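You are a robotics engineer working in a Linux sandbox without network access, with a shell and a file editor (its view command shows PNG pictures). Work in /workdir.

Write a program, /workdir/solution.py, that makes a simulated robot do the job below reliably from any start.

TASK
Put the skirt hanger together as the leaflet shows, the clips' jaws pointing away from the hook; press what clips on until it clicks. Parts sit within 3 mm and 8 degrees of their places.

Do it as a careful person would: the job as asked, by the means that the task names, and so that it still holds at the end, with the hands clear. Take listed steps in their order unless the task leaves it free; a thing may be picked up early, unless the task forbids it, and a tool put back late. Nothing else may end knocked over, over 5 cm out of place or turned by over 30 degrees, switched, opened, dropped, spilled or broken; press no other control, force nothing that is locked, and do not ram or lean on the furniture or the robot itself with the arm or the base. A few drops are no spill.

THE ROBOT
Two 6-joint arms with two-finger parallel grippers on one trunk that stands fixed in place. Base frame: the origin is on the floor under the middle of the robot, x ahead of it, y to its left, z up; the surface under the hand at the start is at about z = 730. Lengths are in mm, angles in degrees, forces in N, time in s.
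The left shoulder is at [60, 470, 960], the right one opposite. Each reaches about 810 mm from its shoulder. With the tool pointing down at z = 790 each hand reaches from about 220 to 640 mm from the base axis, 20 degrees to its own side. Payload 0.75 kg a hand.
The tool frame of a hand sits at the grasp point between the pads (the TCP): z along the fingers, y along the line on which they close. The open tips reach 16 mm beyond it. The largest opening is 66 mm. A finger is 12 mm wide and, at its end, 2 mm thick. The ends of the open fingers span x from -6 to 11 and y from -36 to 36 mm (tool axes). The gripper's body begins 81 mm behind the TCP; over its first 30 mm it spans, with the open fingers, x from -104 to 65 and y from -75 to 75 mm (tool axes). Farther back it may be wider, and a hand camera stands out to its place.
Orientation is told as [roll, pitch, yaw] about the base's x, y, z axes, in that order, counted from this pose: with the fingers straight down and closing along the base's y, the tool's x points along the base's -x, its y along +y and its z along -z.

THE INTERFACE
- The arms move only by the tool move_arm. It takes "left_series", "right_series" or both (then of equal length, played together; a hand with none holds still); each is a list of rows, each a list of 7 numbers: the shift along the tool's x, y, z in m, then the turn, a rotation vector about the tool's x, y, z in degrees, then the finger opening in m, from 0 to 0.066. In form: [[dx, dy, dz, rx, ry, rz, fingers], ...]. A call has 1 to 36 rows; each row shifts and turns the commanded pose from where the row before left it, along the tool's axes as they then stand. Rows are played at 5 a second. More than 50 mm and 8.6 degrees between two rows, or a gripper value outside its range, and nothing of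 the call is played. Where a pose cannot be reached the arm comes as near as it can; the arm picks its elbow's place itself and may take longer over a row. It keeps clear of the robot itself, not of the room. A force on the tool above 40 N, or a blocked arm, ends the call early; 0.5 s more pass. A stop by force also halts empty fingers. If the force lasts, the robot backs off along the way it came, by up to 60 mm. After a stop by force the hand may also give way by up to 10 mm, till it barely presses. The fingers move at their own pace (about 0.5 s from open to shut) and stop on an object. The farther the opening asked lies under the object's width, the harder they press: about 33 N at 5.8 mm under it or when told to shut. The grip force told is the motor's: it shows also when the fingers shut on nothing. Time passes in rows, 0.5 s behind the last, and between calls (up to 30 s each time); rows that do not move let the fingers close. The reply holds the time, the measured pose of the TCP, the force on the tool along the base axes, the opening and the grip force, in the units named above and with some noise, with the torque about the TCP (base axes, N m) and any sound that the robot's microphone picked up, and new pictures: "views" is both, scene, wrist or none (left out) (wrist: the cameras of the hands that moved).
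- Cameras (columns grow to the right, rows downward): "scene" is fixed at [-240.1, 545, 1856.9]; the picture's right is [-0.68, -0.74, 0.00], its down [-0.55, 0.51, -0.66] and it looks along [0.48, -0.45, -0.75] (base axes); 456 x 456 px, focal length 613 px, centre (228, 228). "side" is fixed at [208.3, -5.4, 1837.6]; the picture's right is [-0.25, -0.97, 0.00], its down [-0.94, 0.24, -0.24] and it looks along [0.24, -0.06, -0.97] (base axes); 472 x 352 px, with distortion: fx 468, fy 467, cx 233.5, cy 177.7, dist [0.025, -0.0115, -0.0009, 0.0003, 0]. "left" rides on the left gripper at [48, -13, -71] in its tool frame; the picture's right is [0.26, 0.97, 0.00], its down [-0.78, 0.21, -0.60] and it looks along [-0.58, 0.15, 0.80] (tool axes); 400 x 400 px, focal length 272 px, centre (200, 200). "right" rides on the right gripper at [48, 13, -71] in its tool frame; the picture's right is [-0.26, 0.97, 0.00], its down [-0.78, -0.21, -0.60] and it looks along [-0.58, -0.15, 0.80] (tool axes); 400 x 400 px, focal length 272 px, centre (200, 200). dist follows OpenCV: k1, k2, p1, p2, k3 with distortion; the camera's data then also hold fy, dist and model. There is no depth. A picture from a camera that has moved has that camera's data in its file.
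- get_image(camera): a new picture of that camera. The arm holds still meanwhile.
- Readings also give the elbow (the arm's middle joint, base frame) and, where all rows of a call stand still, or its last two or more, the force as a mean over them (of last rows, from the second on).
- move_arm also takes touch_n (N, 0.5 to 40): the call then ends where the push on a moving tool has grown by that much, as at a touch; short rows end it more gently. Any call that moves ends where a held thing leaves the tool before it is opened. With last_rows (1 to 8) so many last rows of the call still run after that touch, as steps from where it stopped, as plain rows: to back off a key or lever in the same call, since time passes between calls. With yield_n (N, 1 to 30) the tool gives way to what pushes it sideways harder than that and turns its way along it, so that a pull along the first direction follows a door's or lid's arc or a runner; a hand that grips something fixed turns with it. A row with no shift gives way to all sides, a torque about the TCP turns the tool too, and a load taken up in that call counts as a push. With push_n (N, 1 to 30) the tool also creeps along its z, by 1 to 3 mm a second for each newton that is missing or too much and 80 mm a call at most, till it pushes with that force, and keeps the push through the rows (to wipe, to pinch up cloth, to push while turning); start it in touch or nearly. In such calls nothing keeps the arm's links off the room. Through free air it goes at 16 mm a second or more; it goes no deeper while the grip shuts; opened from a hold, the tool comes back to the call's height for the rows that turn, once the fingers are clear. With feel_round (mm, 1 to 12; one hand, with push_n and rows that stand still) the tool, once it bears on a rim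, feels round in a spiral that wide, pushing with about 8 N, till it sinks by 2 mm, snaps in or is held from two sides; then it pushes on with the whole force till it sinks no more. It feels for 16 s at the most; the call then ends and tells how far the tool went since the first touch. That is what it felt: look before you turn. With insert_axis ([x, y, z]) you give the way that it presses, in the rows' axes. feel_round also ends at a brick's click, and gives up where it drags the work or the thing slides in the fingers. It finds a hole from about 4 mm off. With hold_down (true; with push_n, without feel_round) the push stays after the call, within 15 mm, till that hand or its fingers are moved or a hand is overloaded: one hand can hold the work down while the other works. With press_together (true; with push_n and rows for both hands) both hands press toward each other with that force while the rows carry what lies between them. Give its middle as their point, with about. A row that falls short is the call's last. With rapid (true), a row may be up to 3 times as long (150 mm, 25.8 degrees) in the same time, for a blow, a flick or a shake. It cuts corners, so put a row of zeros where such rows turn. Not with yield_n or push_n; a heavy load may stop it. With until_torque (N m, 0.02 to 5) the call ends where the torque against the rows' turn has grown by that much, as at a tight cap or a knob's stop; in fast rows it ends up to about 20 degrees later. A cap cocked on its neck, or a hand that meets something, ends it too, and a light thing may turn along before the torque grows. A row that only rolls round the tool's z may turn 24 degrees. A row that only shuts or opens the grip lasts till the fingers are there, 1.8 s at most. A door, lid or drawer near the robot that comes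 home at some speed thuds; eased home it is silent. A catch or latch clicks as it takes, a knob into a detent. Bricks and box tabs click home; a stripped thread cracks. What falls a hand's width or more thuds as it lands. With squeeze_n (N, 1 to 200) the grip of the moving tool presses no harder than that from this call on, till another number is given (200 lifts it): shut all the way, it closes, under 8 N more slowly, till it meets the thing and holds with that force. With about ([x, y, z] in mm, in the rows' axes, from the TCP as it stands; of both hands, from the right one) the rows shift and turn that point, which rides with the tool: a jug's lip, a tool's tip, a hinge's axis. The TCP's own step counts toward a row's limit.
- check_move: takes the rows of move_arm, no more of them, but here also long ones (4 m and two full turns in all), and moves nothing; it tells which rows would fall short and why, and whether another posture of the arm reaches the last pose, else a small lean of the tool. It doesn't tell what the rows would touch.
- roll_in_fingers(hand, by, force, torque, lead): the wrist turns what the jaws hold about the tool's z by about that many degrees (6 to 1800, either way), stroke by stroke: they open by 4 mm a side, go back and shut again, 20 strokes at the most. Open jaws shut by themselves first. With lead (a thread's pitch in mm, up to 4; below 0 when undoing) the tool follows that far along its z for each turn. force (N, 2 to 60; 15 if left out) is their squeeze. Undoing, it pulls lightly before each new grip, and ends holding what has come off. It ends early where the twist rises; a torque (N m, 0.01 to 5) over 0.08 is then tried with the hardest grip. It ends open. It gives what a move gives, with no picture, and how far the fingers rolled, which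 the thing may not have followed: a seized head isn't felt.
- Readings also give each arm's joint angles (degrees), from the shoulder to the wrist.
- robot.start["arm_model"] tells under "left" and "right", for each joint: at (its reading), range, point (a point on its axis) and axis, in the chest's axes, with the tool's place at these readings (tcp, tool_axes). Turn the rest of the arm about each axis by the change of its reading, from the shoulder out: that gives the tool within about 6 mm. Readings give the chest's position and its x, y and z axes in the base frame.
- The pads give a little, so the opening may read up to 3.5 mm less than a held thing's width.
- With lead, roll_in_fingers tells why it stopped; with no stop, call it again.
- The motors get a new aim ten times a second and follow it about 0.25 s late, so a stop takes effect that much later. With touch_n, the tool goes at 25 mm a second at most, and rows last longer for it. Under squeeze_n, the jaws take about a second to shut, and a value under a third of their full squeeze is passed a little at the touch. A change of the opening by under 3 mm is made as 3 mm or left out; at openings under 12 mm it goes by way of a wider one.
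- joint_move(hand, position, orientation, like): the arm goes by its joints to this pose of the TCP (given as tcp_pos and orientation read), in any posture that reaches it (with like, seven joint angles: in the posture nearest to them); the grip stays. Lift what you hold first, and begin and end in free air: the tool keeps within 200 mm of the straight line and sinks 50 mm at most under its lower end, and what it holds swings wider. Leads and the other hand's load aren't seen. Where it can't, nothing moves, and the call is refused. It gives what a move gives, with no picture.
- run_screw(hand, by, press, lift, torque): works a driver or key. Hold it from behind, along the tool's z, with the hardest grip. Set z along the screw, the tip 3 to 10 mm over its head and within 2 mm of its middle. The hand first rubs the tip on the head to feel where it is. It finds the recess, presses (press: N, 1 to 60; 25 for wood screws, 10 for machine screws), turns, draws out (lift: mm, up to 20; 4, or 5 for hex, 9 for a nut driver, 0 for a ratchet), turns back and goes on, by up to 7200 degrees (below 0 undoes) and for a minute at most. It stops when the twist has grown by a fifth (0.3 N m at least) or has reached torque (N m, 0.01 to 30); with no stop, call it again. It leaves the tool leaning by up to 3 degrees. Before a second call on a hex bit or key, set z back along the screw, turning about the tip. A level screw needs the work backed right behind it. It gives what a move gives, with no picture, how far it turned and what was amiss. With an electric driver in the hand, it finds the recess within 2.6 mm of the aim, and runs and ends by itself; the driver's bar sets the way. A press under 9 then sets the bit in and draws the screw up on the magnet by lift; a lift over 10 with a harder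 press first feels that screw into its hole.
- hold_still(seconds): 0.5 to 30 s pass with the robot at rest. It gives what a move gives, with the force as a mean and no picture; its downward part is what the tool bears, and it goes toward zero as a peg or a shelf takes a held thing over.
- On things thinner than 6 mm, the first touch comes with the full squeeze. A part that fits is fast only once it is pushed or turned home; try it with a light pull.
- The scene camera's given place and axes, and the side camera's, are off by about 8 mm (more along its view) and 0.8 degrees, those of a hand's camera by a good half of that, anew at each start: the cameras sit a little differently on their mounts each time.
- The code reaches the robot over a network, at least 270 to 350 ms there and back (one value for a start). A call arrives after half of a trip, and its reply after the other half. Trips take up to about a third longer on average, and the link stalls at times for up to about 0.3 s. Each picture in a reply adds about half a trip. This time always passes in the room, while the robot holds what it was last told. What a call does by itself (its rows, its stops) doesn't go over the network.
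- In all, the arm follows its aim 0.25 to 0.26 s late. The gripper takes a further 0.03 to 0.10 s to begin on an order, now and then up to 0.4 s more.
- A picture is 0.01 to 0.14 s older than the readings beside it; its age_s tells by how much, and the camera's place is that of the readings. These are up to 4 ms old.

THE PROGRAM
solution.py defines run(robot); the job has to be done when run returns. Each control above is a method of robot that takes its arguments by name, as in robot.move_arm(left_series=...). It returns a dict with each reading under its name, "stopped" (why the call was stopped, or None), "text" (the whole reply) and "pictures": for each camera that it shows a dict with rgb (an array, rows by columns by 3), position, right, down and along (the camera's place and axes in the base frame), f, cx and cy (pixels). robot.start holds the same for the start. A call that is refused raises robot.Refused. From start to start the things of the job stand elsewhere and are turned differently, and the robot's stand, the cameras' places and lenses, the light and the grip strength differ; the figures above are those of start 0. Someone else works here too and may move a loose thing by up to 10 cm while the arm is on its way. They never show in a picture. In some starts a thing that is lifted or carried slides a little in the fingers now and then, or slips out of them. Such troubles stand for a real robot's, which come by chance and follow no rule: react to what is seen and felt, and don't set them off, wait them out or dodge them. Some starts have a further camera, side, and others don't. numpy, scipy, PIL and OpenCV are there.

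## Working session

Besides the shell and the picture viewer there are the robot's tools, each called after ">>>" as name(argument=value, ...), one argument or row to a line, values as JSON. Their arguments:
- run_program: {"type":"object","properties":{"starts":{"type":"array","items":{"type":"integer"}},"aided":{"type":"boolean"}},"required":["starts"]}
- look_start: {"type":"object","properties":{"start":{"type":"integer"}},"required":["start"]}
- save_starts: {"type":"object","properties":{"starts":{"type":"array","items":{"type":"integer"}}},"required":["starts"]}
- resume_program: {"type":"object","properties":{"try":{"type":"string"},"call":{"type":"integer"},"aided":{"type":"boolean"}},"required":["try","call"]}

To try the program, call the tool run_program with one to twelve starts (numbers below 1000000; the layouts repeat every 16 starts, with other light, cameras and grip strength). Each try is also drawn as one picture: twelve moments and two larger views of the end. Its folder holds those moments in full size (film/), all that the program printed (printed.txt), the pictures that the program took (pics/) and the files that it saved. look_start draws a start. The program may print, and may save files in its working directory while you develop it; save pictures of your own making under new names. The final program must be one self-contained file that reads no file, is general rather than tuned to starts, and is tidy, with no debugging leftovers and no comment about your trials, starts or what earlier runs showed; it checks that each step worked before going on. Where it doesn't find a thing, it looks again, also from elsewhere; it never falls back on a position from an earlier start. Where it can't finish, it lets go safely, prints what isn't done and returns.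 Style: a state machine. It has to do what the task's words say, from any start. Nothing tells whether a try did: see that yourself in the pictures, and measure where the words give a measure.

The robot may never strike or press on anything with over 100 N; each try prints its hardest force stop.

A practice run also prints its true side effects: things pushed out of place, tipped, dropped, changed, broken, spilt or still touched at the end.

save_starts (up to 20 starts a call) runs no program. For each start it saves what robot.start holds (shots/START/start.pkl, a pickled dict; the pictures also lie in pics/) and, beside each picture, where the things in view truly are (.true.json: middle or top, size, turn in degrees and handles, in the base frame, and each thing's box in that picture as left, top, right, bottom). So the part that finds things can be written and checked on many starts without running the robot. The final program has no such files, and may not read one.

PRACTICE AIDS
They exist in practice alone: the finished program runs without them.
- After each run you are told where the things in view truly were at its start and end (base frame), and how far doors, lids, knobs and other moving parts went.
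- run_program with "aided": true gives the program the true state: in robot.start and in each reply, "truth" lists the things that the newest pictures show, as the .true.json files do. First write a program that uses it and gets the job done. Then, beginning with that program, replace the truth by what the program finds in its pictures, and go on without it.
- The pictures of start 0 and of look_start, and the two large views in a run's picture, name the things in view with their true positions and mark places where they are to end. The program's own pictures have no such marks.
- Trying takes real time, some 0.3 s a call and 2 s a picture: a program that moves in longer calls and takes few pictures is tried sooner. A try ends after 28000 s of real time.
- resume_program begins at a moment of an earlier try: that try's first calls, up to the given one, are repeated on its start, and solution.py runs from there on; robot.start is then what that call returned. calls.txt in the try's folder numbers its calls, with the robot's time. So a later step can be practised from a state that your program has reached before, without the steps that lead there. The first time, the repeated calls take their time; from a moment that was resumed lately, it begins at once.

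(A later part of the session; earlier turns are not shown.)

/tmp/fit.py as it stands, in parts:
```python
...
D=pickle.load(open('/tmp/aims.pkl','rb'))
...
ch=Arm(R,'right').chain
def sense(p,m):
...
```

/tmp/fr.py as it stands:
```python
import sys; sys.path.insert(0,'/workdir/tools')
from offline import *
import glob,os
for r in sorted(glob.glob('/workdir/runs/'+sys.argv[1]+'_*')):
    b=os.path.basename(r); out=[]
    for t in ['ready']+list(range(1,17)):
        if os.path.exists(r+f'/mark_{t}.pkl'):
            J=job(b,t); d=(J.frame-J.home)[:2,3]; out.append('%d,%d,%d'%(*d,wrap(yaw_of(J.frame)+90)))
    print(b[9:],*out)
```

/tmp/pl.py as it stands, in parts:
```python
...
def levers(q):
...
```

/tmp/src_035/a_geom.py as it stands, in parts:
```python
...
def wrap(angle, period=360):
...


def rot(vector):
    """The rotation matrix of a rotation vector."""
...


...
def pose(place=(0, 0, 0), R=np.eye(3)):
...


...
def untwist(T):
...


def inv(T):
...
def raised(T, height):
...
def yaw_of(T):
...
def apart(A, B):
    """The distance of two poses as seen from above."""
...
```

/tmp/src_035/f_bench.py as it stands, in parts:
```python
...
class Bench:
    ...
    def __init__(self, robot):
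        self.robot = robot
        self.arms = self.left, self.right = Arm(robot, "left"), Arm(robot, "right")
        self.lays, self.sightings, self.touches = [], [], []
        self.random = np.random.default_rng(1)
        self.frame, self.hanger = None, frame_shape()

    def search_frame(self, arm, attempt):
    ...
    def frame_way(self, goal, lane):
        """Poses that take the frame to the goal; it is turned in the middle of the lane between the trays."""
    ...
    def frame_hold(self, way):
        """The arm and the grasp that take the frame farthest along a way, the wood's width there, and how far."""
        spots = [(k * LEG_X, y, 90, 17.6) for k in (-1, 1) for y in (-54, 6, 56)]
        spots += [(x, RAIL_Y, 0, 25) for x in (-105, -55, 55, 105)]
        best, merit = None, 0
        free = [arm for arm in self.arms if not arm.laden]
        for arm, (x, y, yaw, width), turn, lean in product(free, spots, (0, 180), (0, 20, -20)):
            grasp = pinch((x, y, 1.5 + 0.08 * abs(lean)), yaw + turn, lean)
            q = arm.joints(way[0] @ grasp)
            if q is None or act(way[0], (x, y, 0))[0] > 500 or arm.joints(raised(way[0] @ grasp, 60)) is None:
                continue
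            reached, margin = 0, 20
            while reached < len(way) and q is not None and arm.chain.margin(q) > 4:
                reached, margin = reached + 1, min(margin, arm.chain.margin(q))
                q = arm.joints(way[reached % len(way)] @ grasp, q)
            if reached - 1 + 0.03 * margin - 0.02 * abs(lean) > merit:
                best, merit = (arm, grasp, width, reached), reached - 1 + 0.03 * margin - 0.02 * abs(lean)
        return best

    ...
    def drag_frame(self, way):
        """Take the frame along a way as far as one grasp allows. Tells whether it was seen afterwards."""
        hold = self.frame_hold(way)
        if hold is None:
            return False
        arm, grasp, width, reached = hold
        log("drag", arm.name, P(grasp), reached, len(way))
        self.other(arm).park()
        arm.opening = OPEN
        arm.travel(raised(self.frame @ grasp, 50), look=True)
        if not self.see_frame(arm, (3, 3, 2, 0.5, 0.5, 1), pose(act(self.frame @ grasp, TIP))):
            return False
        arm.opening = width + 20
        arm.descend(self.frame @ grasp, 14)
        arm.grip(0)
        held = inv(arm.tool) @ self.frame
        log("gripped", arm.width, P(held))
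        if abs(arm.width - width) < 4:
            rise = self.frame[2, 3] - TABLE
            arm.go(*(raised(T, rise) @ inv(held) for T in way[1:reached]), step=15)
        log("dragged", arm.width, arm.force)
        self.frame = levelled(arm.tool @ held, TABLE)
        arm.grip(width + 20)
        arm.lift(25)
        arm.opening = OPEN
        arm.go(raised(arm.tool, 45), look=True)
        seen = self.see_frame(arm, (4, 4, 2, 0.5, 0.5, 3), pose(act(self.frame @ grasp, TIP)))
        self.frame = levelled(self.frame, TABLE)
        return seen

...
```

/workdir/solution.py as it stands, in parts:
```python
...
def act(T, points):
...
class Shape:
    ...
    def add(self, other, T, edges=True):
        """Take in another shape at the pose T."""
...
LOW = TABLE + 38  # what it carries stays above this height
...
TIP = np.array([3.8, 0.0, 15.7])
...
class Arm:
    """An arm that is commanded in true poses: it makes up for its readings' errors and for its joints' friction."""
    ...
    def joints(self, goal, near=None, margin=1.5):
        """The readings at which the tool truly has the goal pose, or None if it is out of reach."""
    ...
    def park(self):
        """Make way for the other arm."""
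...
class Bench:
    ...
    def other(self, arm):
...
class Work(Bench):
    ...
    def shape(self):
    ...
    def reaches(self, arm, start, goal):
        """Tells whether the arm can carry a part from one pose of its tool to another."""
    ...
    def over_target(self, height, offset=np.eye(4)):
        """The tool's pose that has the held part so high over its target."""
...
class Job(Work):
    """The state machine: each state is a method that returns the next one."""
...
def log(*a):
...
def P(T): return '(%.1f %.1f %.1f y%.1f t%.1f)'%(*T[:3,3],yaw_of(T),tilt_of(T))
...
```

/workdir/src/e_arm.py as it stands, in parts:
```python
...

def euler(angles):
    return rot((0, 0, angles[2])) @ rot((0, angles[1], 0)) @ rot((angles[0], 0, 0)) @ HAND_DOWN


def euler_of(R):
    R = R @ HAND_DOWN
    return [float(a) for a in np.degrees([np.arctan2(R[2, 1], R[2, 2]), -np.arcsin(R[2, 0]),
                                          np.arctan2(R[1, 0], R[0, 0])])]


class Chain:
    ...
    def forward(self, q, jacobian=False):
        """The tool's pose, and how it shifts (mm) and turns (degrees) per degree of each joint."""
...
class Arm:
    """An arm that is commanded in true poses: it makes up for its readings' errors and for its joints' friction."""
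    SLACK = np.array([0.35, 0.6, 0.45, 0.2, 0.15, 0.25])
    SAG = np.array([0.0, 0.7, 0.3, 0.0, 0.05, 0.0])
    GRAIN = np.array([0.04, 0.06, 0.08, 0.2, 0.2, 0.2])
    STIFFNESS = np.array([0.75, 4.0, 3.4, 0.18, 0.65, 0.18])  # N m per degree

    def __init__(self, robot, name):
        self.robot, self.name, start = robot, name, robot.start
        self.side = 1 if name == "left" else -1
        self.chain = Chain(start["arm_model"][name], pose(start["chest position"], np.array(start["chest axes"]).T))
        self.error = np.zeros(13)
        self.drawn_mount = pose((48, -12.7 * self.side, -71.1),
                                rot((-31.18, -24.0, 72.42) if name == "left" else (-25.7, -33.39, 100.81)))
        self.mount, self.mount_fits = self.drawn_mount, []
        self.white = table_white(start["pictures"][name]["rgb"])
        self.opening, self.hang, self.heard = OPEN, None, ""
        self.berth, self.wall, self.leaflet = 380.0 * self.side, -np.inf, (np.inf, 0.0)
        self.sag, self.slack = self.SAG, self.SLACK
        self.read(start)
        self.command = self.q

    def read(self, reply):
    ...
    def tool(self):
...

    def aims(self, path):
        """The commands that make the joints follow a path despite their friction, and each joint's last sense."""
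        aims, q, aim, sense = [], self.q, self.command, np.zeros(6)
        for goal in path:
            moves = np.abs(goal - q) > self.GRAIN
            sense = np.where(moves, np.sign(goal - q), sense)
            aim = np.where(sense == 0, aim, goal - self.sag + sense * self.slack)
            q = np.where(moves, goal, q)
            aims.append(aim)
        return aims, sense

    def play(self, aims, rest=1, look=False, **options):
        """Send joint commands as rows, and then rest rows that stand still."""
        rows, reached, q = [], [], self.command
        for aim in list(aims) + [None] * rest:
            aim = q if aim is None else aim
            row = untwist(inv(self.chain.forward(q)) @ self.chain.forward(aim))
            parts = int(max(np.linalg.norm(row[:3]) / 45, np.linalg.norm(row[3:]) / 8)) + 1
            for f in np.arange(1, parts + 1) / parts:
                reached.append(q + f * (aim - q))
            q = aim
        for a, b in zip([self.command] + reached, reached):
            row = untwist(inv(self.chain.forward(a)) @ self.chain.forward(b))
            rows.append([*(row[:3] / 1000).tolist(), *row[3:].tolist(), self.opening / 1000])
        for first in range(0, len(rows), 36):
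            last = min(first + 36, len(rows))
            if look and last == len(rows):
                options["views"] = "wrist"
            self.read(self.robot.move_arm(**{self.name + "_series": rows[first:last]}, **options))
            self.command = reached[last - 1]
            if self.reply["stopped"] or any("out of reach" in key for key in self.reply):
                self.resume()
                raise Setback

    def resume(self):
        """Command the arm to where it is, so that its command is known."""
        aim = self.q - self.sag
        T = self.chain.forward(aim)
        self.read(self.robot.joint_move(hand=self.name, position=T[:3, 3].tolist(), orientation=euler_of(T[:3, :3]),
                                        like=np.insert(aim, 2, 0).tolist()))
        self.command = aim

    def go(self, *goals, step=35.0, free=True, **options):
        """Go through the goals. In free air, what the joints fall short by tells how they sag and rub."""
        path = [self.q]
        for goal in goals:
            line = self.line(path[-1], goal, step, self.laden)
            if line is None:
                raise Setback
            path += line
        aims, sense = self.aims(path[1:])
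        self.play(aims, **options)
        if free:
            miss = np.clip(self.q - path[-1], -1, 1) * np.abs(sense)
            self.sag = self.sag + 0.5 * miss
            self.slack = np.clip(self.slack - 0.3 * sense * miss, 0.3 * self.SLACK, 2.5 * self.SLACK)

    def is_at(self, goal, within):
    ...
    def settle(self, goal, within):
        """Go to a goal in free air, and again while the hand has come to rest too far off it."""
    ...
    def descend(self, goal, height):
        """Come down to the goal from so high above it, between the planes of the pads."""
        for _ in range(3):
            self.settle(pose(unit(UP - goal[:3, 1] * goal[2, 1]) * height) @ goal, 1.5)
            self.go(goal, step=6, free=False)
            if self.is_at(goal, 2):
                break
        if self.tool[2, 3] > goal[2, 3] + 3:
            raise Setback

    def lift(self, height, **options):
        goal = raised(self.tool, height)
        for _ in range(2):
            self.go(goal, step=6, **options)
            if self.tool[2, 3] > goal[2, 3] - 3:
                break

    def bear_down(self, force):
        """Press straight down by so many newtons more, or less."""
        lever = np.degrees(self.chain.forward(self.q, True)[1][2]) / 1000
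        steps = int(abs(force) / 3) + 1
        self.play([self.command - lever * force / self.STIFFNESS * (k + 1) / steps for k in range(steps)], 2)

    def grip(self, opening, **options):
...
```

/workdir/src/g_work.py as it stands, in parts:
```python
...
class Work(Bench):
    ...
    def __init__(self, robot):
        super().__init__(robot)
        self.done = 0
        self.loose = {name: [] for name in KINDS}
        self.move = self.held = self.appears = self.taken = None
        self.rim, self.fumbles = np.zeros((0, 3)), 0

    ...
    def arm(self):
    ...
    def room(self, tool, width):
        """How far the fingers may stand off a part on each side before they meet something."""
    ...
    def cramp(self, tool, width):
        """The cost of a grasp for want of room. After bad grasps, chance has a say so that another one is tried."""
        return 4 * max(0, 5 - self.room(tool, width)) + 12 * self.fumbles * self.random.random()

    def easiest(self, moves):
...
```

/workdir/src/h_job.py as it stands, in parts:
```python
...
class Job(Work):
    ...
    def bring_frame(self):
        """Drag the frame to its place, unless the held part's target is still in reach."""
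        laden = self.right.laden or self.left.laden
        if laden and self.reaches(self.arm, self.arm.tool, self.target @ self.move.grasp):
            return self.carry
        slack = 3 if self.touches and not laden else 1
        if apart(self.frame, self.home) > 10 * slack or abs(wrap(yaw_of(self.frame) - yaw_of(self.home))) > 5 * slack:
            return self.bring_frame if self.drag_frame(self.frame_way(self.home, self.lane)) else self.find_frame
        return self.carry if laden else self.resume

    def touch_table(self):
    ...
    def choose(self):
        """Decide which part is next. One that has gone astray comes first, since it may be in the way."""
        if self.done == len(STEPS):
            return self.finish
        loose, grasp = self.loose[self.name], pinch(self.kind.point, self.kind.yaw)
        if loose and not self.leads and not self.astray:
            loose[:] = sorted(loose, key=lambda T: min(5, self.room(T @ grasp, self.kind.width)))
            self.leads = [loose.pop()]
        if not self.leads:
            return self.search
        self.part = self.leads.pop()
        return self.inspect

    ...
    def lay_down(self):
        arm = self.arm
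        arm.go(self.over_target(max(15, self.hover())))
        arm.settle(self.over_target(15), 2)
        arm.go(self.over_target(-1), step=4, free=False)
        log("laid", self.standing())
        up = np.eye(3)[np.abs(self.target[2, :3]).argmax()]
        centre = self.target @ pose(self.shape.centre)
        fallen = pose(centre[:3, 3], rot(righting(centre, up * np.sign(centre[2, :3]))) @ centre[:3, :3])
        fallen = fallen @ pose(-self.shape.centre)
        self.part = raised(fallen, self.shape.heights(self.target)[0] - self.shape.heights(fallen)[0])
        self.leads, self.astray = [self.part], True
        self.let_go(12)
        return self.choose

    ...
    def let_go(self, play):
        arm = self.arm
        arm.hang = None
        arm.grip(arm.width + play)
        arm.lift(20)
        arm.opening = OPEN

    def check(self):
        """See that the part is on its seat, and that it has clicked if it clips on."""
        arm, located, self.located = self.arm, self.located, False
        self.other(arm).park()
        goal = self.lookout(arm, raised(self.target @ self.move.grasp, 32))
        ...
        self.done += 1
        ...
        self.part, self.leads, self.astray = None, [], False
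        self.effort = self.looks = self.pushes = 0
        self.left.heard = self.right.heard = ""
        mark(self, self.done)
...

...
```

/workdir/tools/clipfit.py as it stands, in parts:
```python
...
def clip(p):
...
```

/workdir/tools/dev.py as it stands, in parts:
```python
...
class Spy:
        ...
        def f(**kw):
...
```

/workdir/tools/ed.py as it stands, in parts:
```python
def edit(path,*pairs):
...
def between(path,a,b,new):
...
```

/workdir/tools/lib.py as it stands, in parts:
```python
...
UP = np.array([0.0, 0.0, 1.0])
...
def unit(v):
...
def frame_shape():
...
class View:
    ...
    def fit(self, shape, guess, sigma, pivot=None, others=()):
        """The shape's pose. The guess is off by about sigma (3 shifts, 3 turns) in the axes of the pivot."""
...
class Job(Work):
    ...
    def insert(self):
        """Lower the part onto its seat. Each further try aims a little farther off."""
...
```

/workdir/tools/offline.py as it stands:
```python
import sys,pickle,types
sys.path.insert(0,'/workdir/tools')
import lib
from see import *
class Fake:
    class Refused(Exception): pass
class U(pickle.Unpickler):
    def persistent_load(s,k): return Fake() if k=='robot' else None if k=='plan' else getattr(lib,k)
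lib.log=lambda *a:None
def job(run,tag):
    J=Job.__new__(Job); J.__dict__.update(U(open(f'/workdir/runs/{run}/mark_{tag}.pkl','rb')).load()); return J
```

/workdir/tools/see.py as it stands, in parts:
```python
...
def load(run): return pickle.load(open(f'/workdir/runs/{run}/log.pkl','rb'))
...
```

```bash
cd /workdir; cat > /tmp/fit2.py <<'EOF'
import sys; sys.path.insert(0,'/workdir/tools')
from offline import *
exec(open('/tmp/fit.py').read().split("def lev")[0])
rows=[]
for i,(key,rec) in enumerate(D.items()):
    for r in rec:
        if r['z']<766: continue
        s=np.array([sense(r['path'][:,j],m) for j,m in enumerate((1.5,2.5,2.0,1.0,1.0,1.5))])
        if not (s[1] and s[2]): continue
        T,J=ch.forward(r['q'],True); L=-np.degrees(J[2])/500
        rad=unit((T[:3,3]-ch.points[1])*(1,1,0))
        M=np.array([rad@J[:3],J[2],np.cross(UP,rad)@J[3:]*2.0])
        rows.append((i,s,L,M,r['path'][-1]-r['q'],r['n']))
print(len(rows))
run=np.array([r[0] for r in rows]); S=np.array([r[1] for r in rows]); L=np.array([r[2] for r in rows]); M=np.array([r[3] for r in rows]); d=np.array([r[4] for r in rows])
y=np.einsum('nij,nj->ni',M[:,:,[1,2,4]],d[:,[1,2,4]])
one=np.ones(len(y))
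def model(spec,name):
    cols=[M[:,:,j]*f[:,None] for j,f in spec]; X=np.stack(cols,-1).reshape(-1,len(cols)); Y=y.ravel(); w=np.ones(len(Y))
    for _ in range(8):
        c,*_=np.linalg.lstsq(X*w[:,None],Y*w,rcond=None); e=Y-X@c; w=1/np.sqrt(np.maximum(1,abs(e)/1.2))
    e=e.reshape(-1,3); e2=e.copy()
    for i in np.unique(run): e2[run==i]-=np.median(e[run==i],0)
    print(name,np.round(c,2),'mad',1.48*np.median(abs(e),0),'within run',1.48*np.median(abs(e2),0))
    return e
model([(1,one),(1,S[:,1]),(2,one),(2,S[:,2]),(4,one),(4,S[:,4])],'const')
model([(1,L[:,1]),(1,S[:,1]*L[:,1]),(2,one),(2,S[:,2]),(4,one),(4,S[:,4])],'prop')
model([(1,one),(1,L[:,1]),(1,L[:,4]),(1,S[:,1]*L[:,1]),(2,one),(2,S[:,2]),(4,one),(4,S[:,4])],'p2')
model([(1,one),(1,L[:,1]),(1,L[:,2]),(1,L[:,4]),(1,S[:,1]),(1,S[:,1]*L[:,1]),(1,S[:,1]*L[:,2]),(1,S[:,1]*L[:,4]),(2,one),(2,L[:,2]),(2,L[:,4]),(2,S[:,2]),(2,S[:,2]*L[:,2]),(2,S[:,2]*L[:,4]),(4,one),(4,L[:,4]),(4,S[:,4])],'full')
for a,b in ((0.3,0.5),(0.4,0.5),(0.4,0.6),(0.3,0.7),(0.5,0.4)):
  for c in (0.5,0.7,0.9):
    g1=L[:,1]-a*L[:,2]-b*L[:,4]; g2=L[:,2]-c*L[:,4]
    e=model([(1,g1),(1,S[:,1]),(1,S[:,1]*g1),(2,g2),(2,S[:,2]),(2,S[:,2]*g2),(4,L[:,4]),(4,S[:,4])],f'phys {a} {b} {c}')
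EOF
python3 /tmp/fit2.py
```

```text
4075
const [-1.4   0.71 -0.18  0.56 -0.35  0.18] mad [1.21 2.18 0.85] within run [1.1  1.98 0.68]
prop [-1.34  0.76 -0.39  0.48 -0.11  0.08] mad [0.98 1.05 0.39] within run [0.9  0.98 0.35]
p2 [ 0.16 -1.5   0.51  0.76 -0.42  0.47 -0.09  0.07] mad [0.98 1.03 0.37] within run [0.91 0.96 0.34]
full [-0.03 -1.57  0.5   1.11  0.2   0.75 -0.3  -0.38 -0.28 -0.29 -0.84  0.34  0.25 -0.43 -0.05  0.08  0.06] mad [0.95 0.92 0.34] within run [0.9  0.86 0.32]
phys 0.3 0.5 0.5 [-1.56  0.11  0.8  -0.9   0.25  0.4  -0.38  0.07] mad [0.95 0.95 0.34] within run [0.89 0.87 0.32]
phys 0.3 0.5 0.7 [-1.56  0.12  0.79 -0.9   0.22  0.45 -0.69  0.07] mad [0.95 0.95 0.34] within run [0.89 0.87 0.32]
phys 0.3 0.5 0.9 [-1.57  0.13  0.78 -0.9   0.21  0.49 -1.01  0.07] mad [0.95 0.95 0.33] within run [0.89 0.87 0.32]
phys 0.4 0.5 0.5 [-1.66  0.17  0.78 -0.92  0.29  0.32 -0.44  0.07] mad [0.95 0.95 0.33] within run [0.89 0.88 0.32]
phys 0.4 0.5 0.7 [-1.66  0.17  0.78 -0.92  0.26  0.37 -0.75  0.06] mad [0.95 0.95 0.33] within run [0.9  0.87 0.32]
phys 0.4 0.5 0.9 [-1.67  0.18  0.77 -0.91  0.24  0.41 -1.07  0.06] mad [0.95 0.95 0.33] within run [0.9  0.88 0.31]
phys 0.4 0.6 0.5 [-1.67  0.17  0.78 -0.92  0.3   0.3  -0.6   0.07] mad [0.95 0.95 0.33] within run [0.9  0.88 0.31]
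phys 0.4 0.6 0.7 [-1.67  0.18  0.78 -0.91  0.27  0.35 -0.92  0.06] mad [0.96 0.95 0.33] within run [0.89 0.89 0.31]
phys 0.4 0.6 0.9 [-1.68  0.18  0.77 -0.91  0.25  0.4  -1.23  0.06] mad [0.95 0.95 0.33] within run [0.89 0.89 0.31]
phys 0.3 0.7 0.5 [-1.57  0.11  0.8  -0.9   0.27  0.36 -0.69  0.07] mad [0.95 0.96 0.33] within run [0.89 0.88 0.32]
phys 0.3 0.7 0.7 [-1.57  0.12  0.8  -0.89  0.24  0.42 -1.    0.06] mad [0.95 0.96 0.33] within run [0.89 0.9  0.32]
phys 0.3 0.7 0.9 [-1.58  0.12  0.79 -0.89  0.22  0.46 -1.32  0.06] mad [0.96 0.96 0.33] within run [0.89 0.91 0.32]
phys 0.5 0.4 0.5 [-1.77  0.23  0.75 -0.94  0.32  0.26 -0.33  0.07] mad [0.96 0.95 0.34] within run [0.9  0.88 0.31]
phys 0.5 0.4 0.7 [-1.77  0.24  0.75 -0.94  0.29  0.3  -0.64  0.06] mad [0.97 0.95 0.34] within run [0.9  0.88 0.31]
phys 0.5 0.4 0.9 [-1.78  0.24  0.74 -0.93  0.28  0.34 -0.96  0.06] mad [0.97 0.96 0.33] within run [0.9  0.89 0.32]
```

```bash
cd /workdir; cat > /tmp/fit3.py <<'EOF'
import sys; sys.path.insert(0,'/workdir/tools')
from offline import *
exec(open('/tmp/fit.py').read().split("def lev")[0])
LOADS=np.zeros((6,6)); LOADS[1,[1,2,4]]=1.56,-.47,-.78; LOADS[2,[2,4]]=.9,-.63; LOADS[3,3]=2; LOADS[4,4]=.69
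SL=np.array([.22,.12,.22,.12,.07,.3])
# simulate play-operator per joint along the commanded path; compare with readings
E=[]
for i,(key,rec) in enumerate(D.items()):
    prev=None
    for r in rec:
        T,J=ch.forward(r['q'],True); sag=LOADS@(-np.degrees(J[2])/500); sl=SL+.5*abs(sag)
        mv=r['q']-r['q0']; s=np.array([sense(r['path'][:,j],0.1) for j in range(6)])
        ok=(mv*s>0.08)
        e=np.where(ok,r['path'][-1]-r['q']+sag-s*sl,np.nan)
        dist=np.linalg.norm((ch.forward(r['q0'])-T)[:3,3])
        free=r['z']>766 and abs(r['force'][2])<6
        if prev is not None and free and prev[3] and prev[2]==r['n']-1: E.append((dist,e,prev[0],s*prev[1],s))
        prev=(e,s,r['n'],free)
dist=np.array([x[0] for x in E]); e=np.array([x[1] for x in E]); p=np.array([x[2] for x in E]); same=np.array([x[3] for x in E]); S=np.array([x[4] for x in E])
for lo,hi in ((0,3),(3,8),(8,20),(20,60),(60,999)):
    print('move',lo,hi)
    for j in range(6):
        o=''
        for sm in (1,-1):
            m=(dist>lo)&(dist<hi)&np.isfinite(e[:,j]+p[:,j])&(same[:,j]==sm)&(abs(e[:,j])<1.5)&(abs(p[:,j])<1.5)
            if m.sum()>15: o+='  %s n=%4d sd %.2f lag %+.2f gain %.2f'%('same' if sm>0 else 'rev ',m.sum(),e[m,j].std(),np.mean(e[m,j]*S[m,j]),np.polyfit(p[m,j],e[m,j],1)[0])
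        print('   j',j,o)
EOF
python3 /tmp/fit3.py
```

```text
move 0 3
   j 0   same n=  51 sd 0.20 lag +0.11 gain 0.80  rev  n=  84 sd 0.22 lag +0.07 gain 0.75
   j 1   same n= 140 sd 0.26 lag -0.00 gain 0.81  rev  n= 217 sd 0.24 lag +0.03 gain 0.60
   j 2   same n= 107 sd 0.44 lag -0.07 gain 0.84  rev  n= 306 sd 0.35 lag -0.04 gain 0.45
   j 3   same n=  46 sd 0.39 lag +0.02 gain 0.64  rev  n= 125 sd 0.26 lag -0.03 gain 0.25
   j 4   same n= 153 sd 0.30 lag +0.08 gain 0.52  rev  n= 286 sd 0.28 lag +0.01 gain 0.42
   j 5   same n=  96 sd 0.32 lag +0.01 gain 0.35  rev  n= 155 sd 0.30 lag -0.02 gain 0.21
move 3 8
   j 0   same n= 117 sd 0.22 lag +0.13 gain 0.74  rev  n= 213 sd 0.23 lag +0.06 gain 0.63
   j 1   same n= 370 sd 0.30 lag -0.03 gain 0.76  rev  n= 395 sd 0.34 lag -0.08 gain 0.68
   j 2   same n= 211 sd 0.39 lag -0.01 gain 0.44  rev  n= 411 sd 0.40 lag -0.09 gain 0.40
   j 3   same n=  83 sd 0.42 lag +0.10 gain 0.76  rev  n= 259 sd 0.28 lag -0.03 gain 0.40
   j 4   same n= 328 sd 0.41 lag +0.13 gain 0.66  rev  n= 415 sd 0.32 lag -0.05 gain 0.36
   j 5   same n= 216 sd 0.33 lag +0.10 gain 0.49  rev  n= 227 sd 0.29 lag -0.02 gain 0.14
move 8 20
   j 0   same n= 280 sd 0.21 lag +0.11 gain 0.74  rev  n= 542 sd 0.16 lag +0.03 gain 0.46
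   j 1   same n= 672 sd 0.23 lag -0.04 gain 0.59  rev  n= 770 sd 0.30 lag +0.01 gain 0.62
   j 2   same n= 611 sd 0.35 lag -0.02 gain 0.33  rev  n= 378 sd 0.43 lag -0.07 gain 0.36
   j 3   same n= 198 sd 0.36 lag +0.02 gain 0.69  rev  n= 365 sd 0.26 lag -0.05 gain 0.25
   j 4   same n= 650 sd 0.31 lag +0.05 gain 0.41  rev  n= 685 sd 0.32 lag +0.09 gain 0.36
   j 5   same n= 455 sd 0.30 lag +0.06 gain 0.45  rev  n= 476 sd 0.28 lag -0.01 gain 0.19
move 20 60
   j 0   same n= 288 sd 0.19 lag +0.01 gain 0.71  rev  n= 465 sd 0.17 lag -0.04 gain 0.35
   j 1   same n= 309 sd 0.25 lag -0.04 gain 0.51  rev  n= 636 sd 0.32 lag +0.01 gain 0.54
   j 2   same n= 362 sd 0.42 lag -0.00 gain 0.41  rev  n= 266 sd 0.38 lag +0.04 gain 0.26
   j 3   same n= 139 sd 0.36 lag +0.08 gain 0.44  rev  n= 271 sd 0.27 lag -0.09 gain -0.02
   j 4   same n= 632 sd 0.35 lag -0.03 gain 0.39  rev  n= 263 sd 0.33 lag +0.05 gain 0.37
   j 5   same n= 370 sd 0.29 lag +0.02 gain 0.22  rev  n= 384 sd 0.26 lag -0.02 gain 0.14
move 60 999
   j 0   same n= 557 sd 0.23 lag +0.05 gain 0.52  rev  n=1240 sd 0.21 lag -0.00 gain 0.28
   j 1   same n=1135 sd 0.24 lag +0.02 gain 0.36  rev  n=1230 sd 0.27 lag +0.01 gain 0.39
   j 2   same n= 558 sd 0.38 lag +0.01 gain 0.21  rev  n=1283 sd 0.36 lag +0.01 gain 0.15
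   j 3   same n= 409 sd 0.26 lag -0.13 gain 0.40  rev  n= 666 sd 0.25 lag -0.07 gain 0.14
   j 4   same n= 566 sd 0.31 lag -0.03 gain 0.27  rev  n=1646 sd 0.30 lag +0.02 gain 0.23
   j 5   same n= 482 sd 0.31 lag +0.01 gain 0.15  rev  n=1397 sd 0.28 lag +0.00 gain 0.12
```

```bash
cd /workdir; python3 - <<'EOF'
import sys; sys.path.insert(0,'tools')
from ed import *
edit('src/e_arm.py',
'''    SLACK = np.array([0.35, 0.6, 0.45, 0.2, 0.15, 0.25])
    SAG = np.array([0.0, 0.7, 0.3, 0.0, 0.05, 0.0])
''','''    SLACK = np.array([0.27, 0.12, 0.22, 0.12, 0.1, 0.3])  # degrees of friction in an unloaded joint
    SAG = np.array([(0, 0, 0, 0, 0, 0), (0, 3.1, -0.9, 0, -1.6, 0), (0, 0, 1.8, 0, -1.3, 0), (0, 0, 0, 3, 0, 0),
                    (0, 0, 0, 0, 1.4, 0), (0, 0, 0, 0, 0, 0)])  # degrees per metre of the tool's levers
''',
'''        self.sag, self.slack = self.SAG, self.SLACK
        self.read(start)
        self.command = self.q
''','''        self.more_sag, self.more_slack = np.zeros(6), np.zeros(6)
        self.read(start)
        self.command, self.commanded = self.q, self.measured
''',
'''    def aims(self, path):
''','''    def levers(self, q):
        """Each joint's lever, in metres, for a weight at the tool."""
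        return -np.degrees(self.chain.forward(q, True)[1][2]) / 1000

    def aim(self, q, sense):
        """The command that brings the joints to q in a sense. Sag and friction both grow with the load."""
        sag = self.SAG @ self.levers(q)
        return q - sag - self.more_sag + sense * (self.SLACK + 0.5 * np.abs(sag) + self.more_slack)

    def aims(self, path):
''',
'goal - self.sag + sense * self.slack)','self.aim(goal, sense))',
'''            self.sag = self.sag + 0.5 * miss
            self.slack = np.clip(self.slack - 0.3 * sense * miss, 0.3 * self.SLACK, 2.5 * self.SLACK)
''','''            self.more_sag = 0.9 * self.more_sag + 0.5 * miss
            self.more_slack = 0.7 * self.more_slack - 0.2 * sense * miss
''',
'''        lever = np.degrees(self.chain.forward(self.q, True)[1][2]) / 1000
        steps = int(abs(force) / 3) + 1
        self.play([self.command - lever * force / self.STIFFNESS * (k + 1) / steps for k in range(steps)], 2)
''','''        push, steps = self.levers(self.q) * force / self.STIFFNESS, int(abs(force) / 3) + 1
        self.play([self.command + push * (k + 1) / steps for k in range(steps)], 2)
''',
'''        """Come down to the goal from so high above it, between the planes of the pads."""
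        for _ in range(3):
            self.settle(pose(unit(UP - goal[:3, 1] * goal[2, 1]) * height) @ goal, 1.5)
''','''        """Come down to the goal from so high above it."""
        for _ in range(3):
            self.settle(drawn_back(goal, height), 1.5)
''',
'''        goal = raised(self.tool, height)
''','''        goal = (raised if self.laden else drawn_back)(self.tool, height)
''',
'''def euler(angles):''','''def drawn_back(tool, height):
    """The tool's pose so much higher, reached between the planes of its pads."""
    way = UP - tool[:3, 1] * tool[2, 1]
    return pose(way * height / way[2]) @ tool


def euler(angles):''')
between('src/e_arm.py','    def play(self','    def go(self','''    def play(self, aims, rest=1, look=False, **options):
        """Send joint commands as rows, and then rest rows that stand still."""
        commands = [self.command]
        for aim in aims:
            q = commands[-1]
            step = untwist(inv(self.chain.forward(q)) @ self.chain.forward(aim))
            parts = int(max(np.linalg.norm(step[:3]) / 45, np.linalg.norm(step[3:]) / 8)) + 1
            commands += [q + (aim - q) * (k + 1) / parts for k in range(parts)]
        commands = commands[1:] + commands[-1:] * rest
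        while commands:
            batch, commands = commands[:36], commands[36:]
            self.send(batch, **options, **({"views": "wrist"} if look and not commands else {}))

    def send(self, commands, **options):
        """One call. The robot rounds each row, so the next one makes up for that."""
        rows, T = [], self.commanded
        for q in commands:
            step = untwist(inv(T) @ self.chain.forward(q))
            shift, turn = step[:3].round(1), step[3:].round(2)
            rows.append([*(shift / 1000).tolist(), *turn.tolist(), self.opening / 1000])
            T = T @ pose(shift, rot(turn))
        self.read(self.robot.move_arm(**{self.name + "_series": rows}, **options))
        self.command, self.commanded = commands[-1], T
        if self.reply["stopped"] or any("out of reach" in key for key in self.reply):
            self.resume()
            raise Setback

    def resume(self):
        """Command the arm to where it is, so that its command is known."""
        aim = self.aim(self.q, 0)
        T = self.chain.forward(aim)
        position, angles = T[:3, 3].round(1), np.round(euler_of(T[:3, :3]), 1)
        self.read(self.robot.joint_move(hand=self.name, position=position.tolist(), orientation=angles.tolist(),
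                                        like=np.insert(aim, 2, 0).tolist()))
        self.command, self.commanded = aim, pose(position, euler(angles))

''')
edit('src/e_arm.py','''    return [float(a) for a in np.degrees([np.arctan2(R[2, 1], R[2, 2]), -np.arcsin(R[2, 0]),
                                          np.arctan2(R[1, 0], R[0, 0])])]
''','''    return np.degrees([np.arctan2(R[2, 1], R[2, 2]), -np.arcsin(R[2, 0]), np.arctan2(R[1, 0], R[0, 0])])
''','np.round(euler_of(T[:3, :3]), 1)','euler_of(T[:3, :3]).round(1)')
edit('src/f_bench.py',
'''        self.frame, self.hanger = None, frame_shape()
''','''        self.frame, self.hanger, self.drags = None, frame_shape(), 0
''',
'''            if reached - 1 + 0.03 * margin - 0.02 * abs(lean) > merit:
                best, merit = (arm, grasp, width, reached), reached - 1 + 0.03 * margin - 0.02 * abs(lean)
''','''            worth = reached - 1 + 0.03 * margin - 0.02 * abs(lean) + 0.5 * self.drags * self.random.random()
            if reached > 1 and worth > merit:
                best, merit = (arm, grasp, width, reached), worth
''',
'''        arm, grasp, width, reached = hold
''','''        arm, grasp, width, reached = hold
        self.drags += 1
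''')
edit('src/g_work.py','self.rim, self.fumbles = np.zeros((0, 3)), 0','self.rim, self.fumbles, self.layings = np.zeros((0, 3)), 0, 0',
'''        """The cost of a grasp for want of room. After bad grasps, chance has a say so that another one is tried."""
        return 4 * max(0, 5 - self.room(tool, width)) + 12 * self.fumbles * self.random.random()
''','''        """The cost of a grasp for want of room. After vain tries, chance has a say so that another one is taken."""
        vain = self.fumbles + max(0, self.layings - 2)
        return 4 * max(0, 5 - self.room(tool, width)) + 12 * vain * self.random.random()
''')
edit('src/h_job.py',
'''        slack = 3 if self.touches and not laden else 1
        if apart(self.frame, self.home) > 10 * slack or abs(wrap(yaw_of(self.frame) - yaw_of(self.home))) > 5 * slack:
            return self.bring_frame if self.drag_frame(self.frame_way(self.home, self.lane)) else self.find_frame
        return self.carry if laden else self.resume
''','''        if self.off_home() > (10 if laden or self.drags else 20):
            return self.bring_frame if self.drag_frame(self.frame_way(self.home, self.lane)) else self.find_frame
        self.drags = 0
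        return self.carry if laden else self.resume

    def off_home(self):
        """How far the frame is from its place, in mm or in half degrees."""
        return max(apart(self.frame, self.home), 2 * abs(wrap(yaw_of(self.frame) - yaw_of(self.home))))
''',
'''            return self.finish
        loose, grasp''','''            return self.finish
        if self.off_home() > (40 if self.astray else 20):
            self.resume = self.search if self.astray else self.choose
            return self.bring_frame
        loose, grasp''',
'''        self.leads, self.astray = [self.part], True
''','''        self.leads, self.astray, self.layings = [self.part], True, self.layings + 1
''',
'''        arm.grip(arm.width + play)
        arm.lift(20)
''','''        arm.grip(arm.width + play)
        arm.lift(20 + 15 * abs(arm.tool[2, 1]))
''',
'self.effort = self.looks = self.pushes = 0\n        self.left.heard','self.effort = self.looks = self.pushes = self.layings = 0\n        self.left.heard')
EOF
grep -n "def twist" -A6 src/a_geom.py; cat tools/build.sh; cat tools/sum.py; tools/build.sh
```

```text
55:def twist(six):
56-    return pose(six[:3], rot(six[3:]))
57-
58-
59-def untwist(T):
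60-    return np.r_[T[:3, 3], rotvec(T[:3, :3])]
61-
#!/bin/bash
# usage: build.sh [mark file [extra file]] : development build
cd /workdir
cat src/*.py tools/dev.py $2 > solution.py
if [ -n "$1" ]; then echo "STATE='$(base64 -w0 $1)'" >> solution.py; fi
cat src/*.py > tools/lib.py
python3 -m py_compile solution.py
"""sum.py RUNPREFIX: one compact line per start"""
import sys,glob,re
for r in sorted(glob.glob('/workdir/runs/%s*'%sys.argv[1]),key=lambda r:int(r.split('start')[1])):
    try: L=open(r+'/out.txt').read().split('\n')
    except OSError: print(r,'no out'); continue
    o=[];last=0;ev=[]
    for l in L:
        m=re.match(r'#(\d+) (.*)',l)
        if not m:
            if 'Error' in l: ev.append(l[:80])
            continue
        n,t=int(m[1]),m[2]
        if t.startswith('MARK'):
            o.append('%s:%d%s'%(t.split()[1][:2],n-last,'['+' '.join(ev)+']' if ev else '')); last=n; ev=[]
        elif t.startswith('END'): o.append('|| %s %s'%(' '.join(ev),'#%d '%n+t))
        elif t.startswith('IN '):
            k=int(t.split()[2])
            if k: ev.append('t%d'%k)
        elif t.startswith('STATE'):
            s=t.split()[1]
            if s in('search','find_frame','push_home','set_aside','give_up'): ev.append({'search':'s','find_frame':'ff','push_home':'ph','set_aside':'aside','give_up':'GIVEUP'}[s])
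        elif 'STOP' in t: ev.append('STOP@%d'%n)
        elif 'thud' in t: ev.append('thud@%d'%n)
        elif t.split()[0] in('DROPPED','SETBACK','WIDTH','FLIPPED','CAUGHT','UNSEEN','RESCUE','REFUSED'): ev.append(t.split()[0][:5]+'@%d'%n)
    s=' '.join(o)
    s=re.sub(r'\b(s|ph|ff)(?: \1\b)+',lambda m:'%s*%d'%(m[1],len(m[0].split())),s)
    print(r.split('/')[-1],s)
```

>>> run_program(
  starts=[139,128,145,146],
)

```text
start 139: the program ran to its end; ended at 1130 s after 494 calls; force stops 0; side effects: none; picture: runs/038_start139/film.png
truly, at the start (base frame, mm): hanger frame middle [437.0, -6.0, 741.0], turned -174.0 degrees; clip bar middle [450.0, 180.0, 748.0], turned 0.0 degrees; clip bar middle [450.0, 223.0, 748.0], turned 0.0 degrees; clip bar middle [450.0, 266.0, 748.0], turned 0.0 degrees; side strip middle [450.0, 310.0, 747.0], turned -90.0 degrees; side strip middle [450.0, 356.0, 747.0], turned -90.0 degrees; skirt clip middle [335.0, -321.0, 745.0], turned -86.0 degrees; skirt clip middle [335.0, -394.0, 745.0], turned -95.0 degrees; skirt clip middle [335.0, -470.0, 745.0], turned -88.0 degrees; skirt clip middle [413.0, -321.0, 745.0], turned -86.0 degrees; skirt clip middle [430.0, -377.0, 745.0], turned 118.0 degrees; skirt clip middle [413.0, -470.0, 745.0], turned -88.0 degrees; hanger hook middle [534.0, -340.0, 746.0], turned -90.0 degrees; head plate middle [472.0, -455.0, 739.0], turned -90.0 degrees; size marker middle [523.0, -455.0, 743.0], turned -90.0 degrees; corner cap middle [575.0, -425.0, 742.0], turned 0.0 degrees
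truly, at the end (base frame, mm): hanger frame middle [378.0, -89.0, 741.0], turned -89.0 degrees; clip bar middle [414.0, -89.0, 743.0], turned -89.0 degrees; clip bar middle [354.0, -90.0, 743.0], turned -89.0 degrees; clip bar middle [294.0, -90.0, 743.0], turned -89.0 degrees; side strip middle [355.0, -225.0, 749.0], turned 91.0 degrees; side strip middle [353.0, 45.0, 749.0], turned -89.0 degrees; skirt clip middle [403.0, -14.0, 743.0], turned -89.0 degrees; skirt clip middle [283.0, -15.0, 743.0], turned -89.0 degrees; skirt clip middle [285.0, -165.0, 743.0], turned -89.0 degrees; skirt clip middle [345.0, -165.0, 743.0], turned -90.0 degrees; skirt clip middle [405.0, -164.0, 743.0], turned -91.0 degrees; skirt clip middle [343.0, -15.0, 743.0], turned -90.0 degrees; hanger hook middle [508.0, -87.0, 742.0], turned -88.0 degrees; head plate middle [464.0, -88.0, 751.0], turned -89.0 degrees; size marker middle [492.0, -88.0, 744.0], turned 91.0 degrees; corner cap middle [463.0, 47.0, 745.0], turned 60.0 degrees
The hanger is assembled.

start 128: the program ran to its end; ended at 1277 s after 591 calls; force stops 0; side effects: none; picture: runs/038_start128/film.png
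truly, at the start (base frame, mm): hanger frame middle [410.0, -50.0, 741.0], turned -90.0 degrees; clip bar middle [450.0, 180.0, 748.0], turned 0.0 degrees; clip bar middle [450.0, 223.0, 748.0], turned 0.0 degrees; clip bar middle [450.0, 266.0, 748.0], turned 0.0 degrees; side strip middle [450.0, 310.0, 747.0], turned -90.0 degrees; side strip middle [450.0, 356.0, 747.0], turned -90.0 degrees; skirt clip middle [335.0, -321.0, 745.0], turned -86.0 degrees; skirt clip middle [335.0, -394.0, 745.0], turned -95.0 degrees; skirt clip middle [335.0, -470.0, 745.0], turned -88.0 degrees; skirt clip middle [413.0, -321.0, 745.0], turned -86.0 degrees; skirt clip middle [413.0, -394.0, 745.0], turned -95.0 degrees; skirt clip middle [413.0, -470.0, 745.0], turned -88.0 degrees; hanger hook middle [534.0, -340.0, 746.0], turned -90.0 degrees; head plate middle [472.0, -455.0, 739.0], turned -90.0 degrees; size marker middle [523.0, -455.0, 743.0], turned -90.0 degrees; corner cap middle [575.0, -425.0, 742.0], turned 0.0 degrees
truly, at the end (base frame, mm): hanger frame middle [390.0, -94.0, 741.0], turned -89.0 degrees; clip bar middle [426.0, -94.0, 743.0], turned -89.0 degrees; clip bar middle [366.0, -95.0, 743.0], turned -89.0 degrees; clip bar middle [306.0, -96.0, 743.0], turned -89.0 degrees; side strip middle [368.0, -230.0, 749.0], turned 91.0 degrees; side strip middle [363.0, 40.0, 749.0], turned -89.0 degrees; skirt clip middle [357.0, -170.0, 743.0], turned -89.0 degrees; skirt clip middle [294.0, -21.0, 743.0], turned -89.0 degrees; skirt clip middle [297.0, -171.0, 743.0], turned -89.0 degrees; skirt clip middle [414.0, -19.0, 743.0], turned -89.0 degrees; skirt clip middle [417.0, -169.0, 743.0], turned -89.0 degrees; skirt clip middle [354.0, -20.0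, 743.0], turned -89.0 degrees; hanger hook middle [520.0, -92.0, 742.0], turned -89.0 degrees; head plate middle [475.0, -93.0, 751.0], turned -90.0 degrees; size marker middle [503.0, -92.0, 744.0], turned 90.0 degrees; corner cap middle [473.0, 42.0, 745.0], turned 92.0 degrees
The hanger is assembled.

start 145: the program ran to its end; ended at 1157 s after 505 calls; force stops 0; side effects: none; picture: runs/038_start145/film.png
truly, at the start (base frame, mm): hanger frame middle [434.0, -60.0, 741.0], turned -20.0 degrees; clip bar middle [450.0, 180.0, 748.0], turned 0.0 degrees; clip bar middle [450.0, 223.0, 748.0], turned 0.0 degrees; clip bar middle [450.0, 266.0, 748.0], turned 0.0 degrees; side strip middle [450.0, 310.0, 747.0], turned -90.0 degrees; side strip middle [450.0, 356.0, 747.0], turned -90.0 degrees; skirt clip middle [334.0, -331.0, 745.0], turned -82.0 degrees; skirt clip middle [339.0, -404.0, 745.0], turned -91.0 degrees; skirt clip middle [344.0, -480.0, 745.0], turned -84.0 degrees; skirt clip middle [412.0, -325.0, 745.0], turned -82.0 degrees; skirt clip middle [405.0, -414.0, 745.0], turned -96.0 degrees; skirt clip middle [422.0, -475.0, 745.0], turned -84.0 degrees; hanger hook middle [534.0, -336.0, 746.0], turned -86.0 degrees; head plate middle [480.0, -455.0, 739.0], turned -86.0 degrees; size marker middle [531.0, -452.0, 743.0], turned -86.0 degrees; corner cap middle [580.0, -419.0, 742.0], turned 4.0 degrees
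truly, at the end (base frame, mm): hanger frame middle [381.0, -91.0, 741.0], turned -89.0 degrees; clip bar middle [416.0, -90.0, 743.0], turned -89.0 degrees; clip bar middle [356.0, -91.0, 743.0], turned -89.0 degrees; clip bar middle [297.0, -93.0, 743.0], turned -89.0 degrees; side strip middle [359.0, -226.0, 749.0], turned -89.0 degrees; side strip middle [354.0, 44.0, 749.0], turned -89.0 degrees; skirt clip middle [348.0, -166.0, 743.0], turned -89.0 degrees; skirt clip middle [408.0, -165.0, 743.0], turned -89.0 degrees; skirt clip middle [288.0, -167.0, 743.0], turned -88.0 degrees; skirt clip middle [405.0, -15.0, 743.0], turned -89.0 degrees; skirt clip middle [285.0, -17.0, 743.0], turned -89.0 degrees; skirt clip middle [345.0, -16.0, 743.0], turned -89.0 degrees; hanger hook middle [511.0, -88.0, 742.0], turned -88.0 degrees; head plate middle [467.0, -89.0, 751.0], turned 91.0 degrees; size marker middle [495.0, -88.0, 744.0], turned 91.0 degrees; corner cap middle [464.0, 46.0, 745.0], turned 36.0 degrees
The hanger is assembled.

start 146: the program ran to its end; ended at 1169 s after 486 calls; force stops 0; side effects: none; picture: runs/038_start146/film.png
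truly, at the start (base frame, mm): hanger frame middle [418.0, -64.0, 741.0], turned -132.0 degrees; clip bar middle [450.0, 180.0, 748.0], turned 0.0 degrees; clip bar middle [450.0, 223.0, 748.0], turned 0.0 degrees; clip bar middle [450.0, 266.0, 748.0], turned 0.0 degrees; side strip middle [450.0, 310.0, 747.0], turned -90.0 degrees; side strip middle [450.0, 356.0, 747.0], turned -90.0 degrees; skirt clip middle [335.0, -321.0, 745.0], turned -86.0 degrees; skirt clip middle [335.0, -394.0, 745.0], turned -95.0 degrees; skirt clip middle [335.0, -470.0, 745.0], turned -88.0 degrees; skirt clip middle [413.0, -321.0, 745.0], turned -86.0 degrees; skirt clip middle [408.0, -394.0, 745.0], turned -27.0 degrees; skirt clip middle [413.0, -470.0, 745.0], turned -88.0 degrees; hanger hook middle [534.0, -340.0, 746.0], turned -90.0 degrees; head plate middle [472.0, -455.0, 739.0], turned -90.0 degrees; size marker middle [523.0, -455.0, 743.0], turned -90.0 degrees; corner cap middle [563.0, -462.0, 742.0], turned -109.0 degrees
truly, at the end (base frame, mm): hanger frame middle [375.0, -93.0, 741.0], turned -89.0 degrees; clip bar middle [410.0, -92.0, 743.0], turned -89.0 degrees; clip bar middle [350.0, -93.0, 743.0], turned -89.0 degrees; clip bar middle [290.0, -95.0, 743.0], turned -89.0 degrees; side strip middle [353.0, -229.0, 749.0], turned 91.0 degrees; side strip middle [347.0, 41.0, 749.0], turned -89.0 degrees; skirt clip middle [398.0, -18.0, 743.0], turned -89.0 degrees; skirt clip middle [342.0, -169.0, 743.0], turned -89.0 degrees; skirt clip middle [282.0, -170.0, 743.0], turned -89.0 degrees; skirt clip middle [402.0, -168.0, 743.0], turned -88.0 degrees; skirt clip middle [338.0, -19.0, 743.0], turned -89.0 degrees; skirt clip middle [278.0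, -20.0, 743.0], turned -89.0 degrees; hanger hook middle [505.0, -91.0, 742.0], turned -89.0 degrees; head plate middle [460.0, -91.0, 751.0], turned -89.0 degrees; size marker middle [488.0, -91.0, 744.0], turned 91.0 degrees; corner cap middle [457.0, 44.0, 745.0], turned -84.0 degrees
The hanger is assembled.
```

```bash
cd /workdir; python3 tools/sum.py 038; python3 /tmp/fr.py 038; cat tools/hs.py | head -30
```

```text
038_start128 re:65 1:49[t1] 2:43[t1] 3:32 4:33 5:41[t2] 6:20 7:27[t1] 8:23 9:19 10:28[t1] 11:20 12:52[t5] 13:57[t2 ph] 14:34 15:21 16:26[t1] ||  #591 END 16 t= 1276.4 cpu 46
038_start139 re:62 1:35 2:36 3:29[t1] 4:36 5:43[t4] 6:22 7:33[t2] 8:19 9:19 10:17 11:23 12:44[t2] 13:20 14:18 15:19 16:18 ||  #494 END 16 t= 1130.0 cpu 42
038_start145 re:60 1:33 2:57[t3] 3:33[t1] 4:32 5:34[t1] 6:21 7:19 8:41[t2] 9:16 10:18 11:30 12:30[t1] 13:22 14:19 15:20 16:19 ||  #505 END 16 t= 1156.5 cpu 44
038_start146 re:63 1:61[t3] 2:44[t1] 3:32 4:37 5:19 6:20 7:16 8:18 9:22 10:18 11:19 12:30 13:20 14:21 15:22 16:23 ||  #486 END 16 t= 1168.4 cpu 44
128 1,0,0 3,0,0 5,1,0 7,0,0 8,1,0 7,-1,0 10,0,0 13,1,0 11,0,0 14,1,0 13,4,0 16,7,0 16,7,0 22,11,0 9,0,1 7,-1,0 12,0,1
139 1,0,0 4,2,-1 4,1,-1 7,-2,0 8,0,0 11,-4,0 12,-3,0 17,2,0 17,2,0 16,3,0 16,4,0 18,7,0 7,0,0 7,1,0 9,0,0 9,0,0 9,3,0
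145 0,-1,0 1,-1,0 7,3,0 10,0,0 9,1,0 11,-1,1 12,3,0 14,3,1 16,5,0 16,8,0 17,10,0 6,3,0 8,4,0 10,6,0 11,5,0 11,5,1 10,6,0
146 0,0,0 4,4,0 5,5,0 7,4,-1 7,4,-1 9,3,0 11,6,-1 13,5,-1 13,6,-1 14,7,0 15,7,-1 17,10,-1 5,2,0 5,3,0 6,2,0 5,1,0 6,3,0
import sys,glob,re,collections
import numpy as np
W=collections.defaultdict(list)
for pre in sys.argv[1:]:
  for r in sorted(glob.glob('/workdir/runs/%s*'%pre)):
    name=None;D=collections.defaultdict(list);z=None
    for l in open(r+'/out.txt'):
        t=l.split()
        if len(t)<2: continue
        if t[1]=='STATE': name=t[3]
        if t[1]=='inspect': z=float(t[6]); y=float(t[5])
        if t[1]=='level':
            h=float(t[-1]) if t[-1]!='None' else 735
            last=z-h
        if t[1]=='grip': W[name].append(float(t[2]))
        if t[1]=='appears':
            v=[float(x) for x in re.search(r'\[(.*?)\]',l)[1].split()]
            if abs(y)>200 or y<-290: D[name].append('%.0f/%.0f'%(last,v[2]))
    print(r[-8:],' '.join(k[:2]+':'+','.join(v[:4]) for k,v in D.items()))
for k,v in W.items(): print(k,sorted(set(v)))
```

```bash
cd /workdir; rm -rf /tmp/src_038; cp -r src /tmp/src_038
cat > exp/drops.py <<'EOF'


# ---- practice harness: drop the held part on its way
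_carry=Job.carry; _DROPS=set(); _RNG=[]
CHANCE=dict(bar=0.25,strip=0.4,clip=0.3,hook=0.8,plate=0.8,marker=0.8,cap=0.6)
def carry(self):
    if not _RNG: _RNG.append(np.random.default_rng(int(self.robot.start['pictures']['left']['rgb'].sum()) if 'left' in self.robot.start.get('pictures',{}) else 1))
    rng=_RNG[0]; key=(self.done,self.move.final)
    if key not in _DROPS and self.layings<2:
        _DROPS.add(key)
        if rng.random()<CHANCE[self.name] and self.reaches(self.arm,self.arm.tool,self.over_target(0)):
            arm=self.arm; self.other(arm).park()
            goal=self.over_target(0); level=LOW+arm.hang
            arm.go(raised(arm.tool,level-arm.tool[2,3]))
            line=arm.line(arm.q,raised(goal,level-goal[2,3]),35,True)
            if line:
                k=int(rng.integers(1,len(line)+1))
                arm.play(arm.aims(line[:k])[0],rest=0)
                long=self.shape.size.max()>100
                tilt=rng.normal(size=3)*(22,22,0) if not long else (arm.tool@self.held)[:3,self.shape.size.argmax()]*rng.normal()*20+rng.normal(size=3)*(4,4,0)
                tip=act(arm.tool,TIP); T=pose(tip+UP*rng.uniform(0,12),rot(np.clip(tilt,-35,35)))@pose(-tip)@arm.tool
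                if arm.joints(T) is not None and arm.line(arm.q,T) is not None:
                    arm.play(arm.aims(arm.line(arm.q,T))[0],rest=0)
                log('TESTDROP',self.name,P(arm.tool@self.held))
                arm.grip(arm.width+14); arm.grip(0)
                raise Setback
    return _carry(self)
Job.carry=carry
EOF
tools/build.sh "" exp/drops.py; tail -3 solution.py
```

```text
                raise Setback
    return _carry(self)
Job.carry=carry
```

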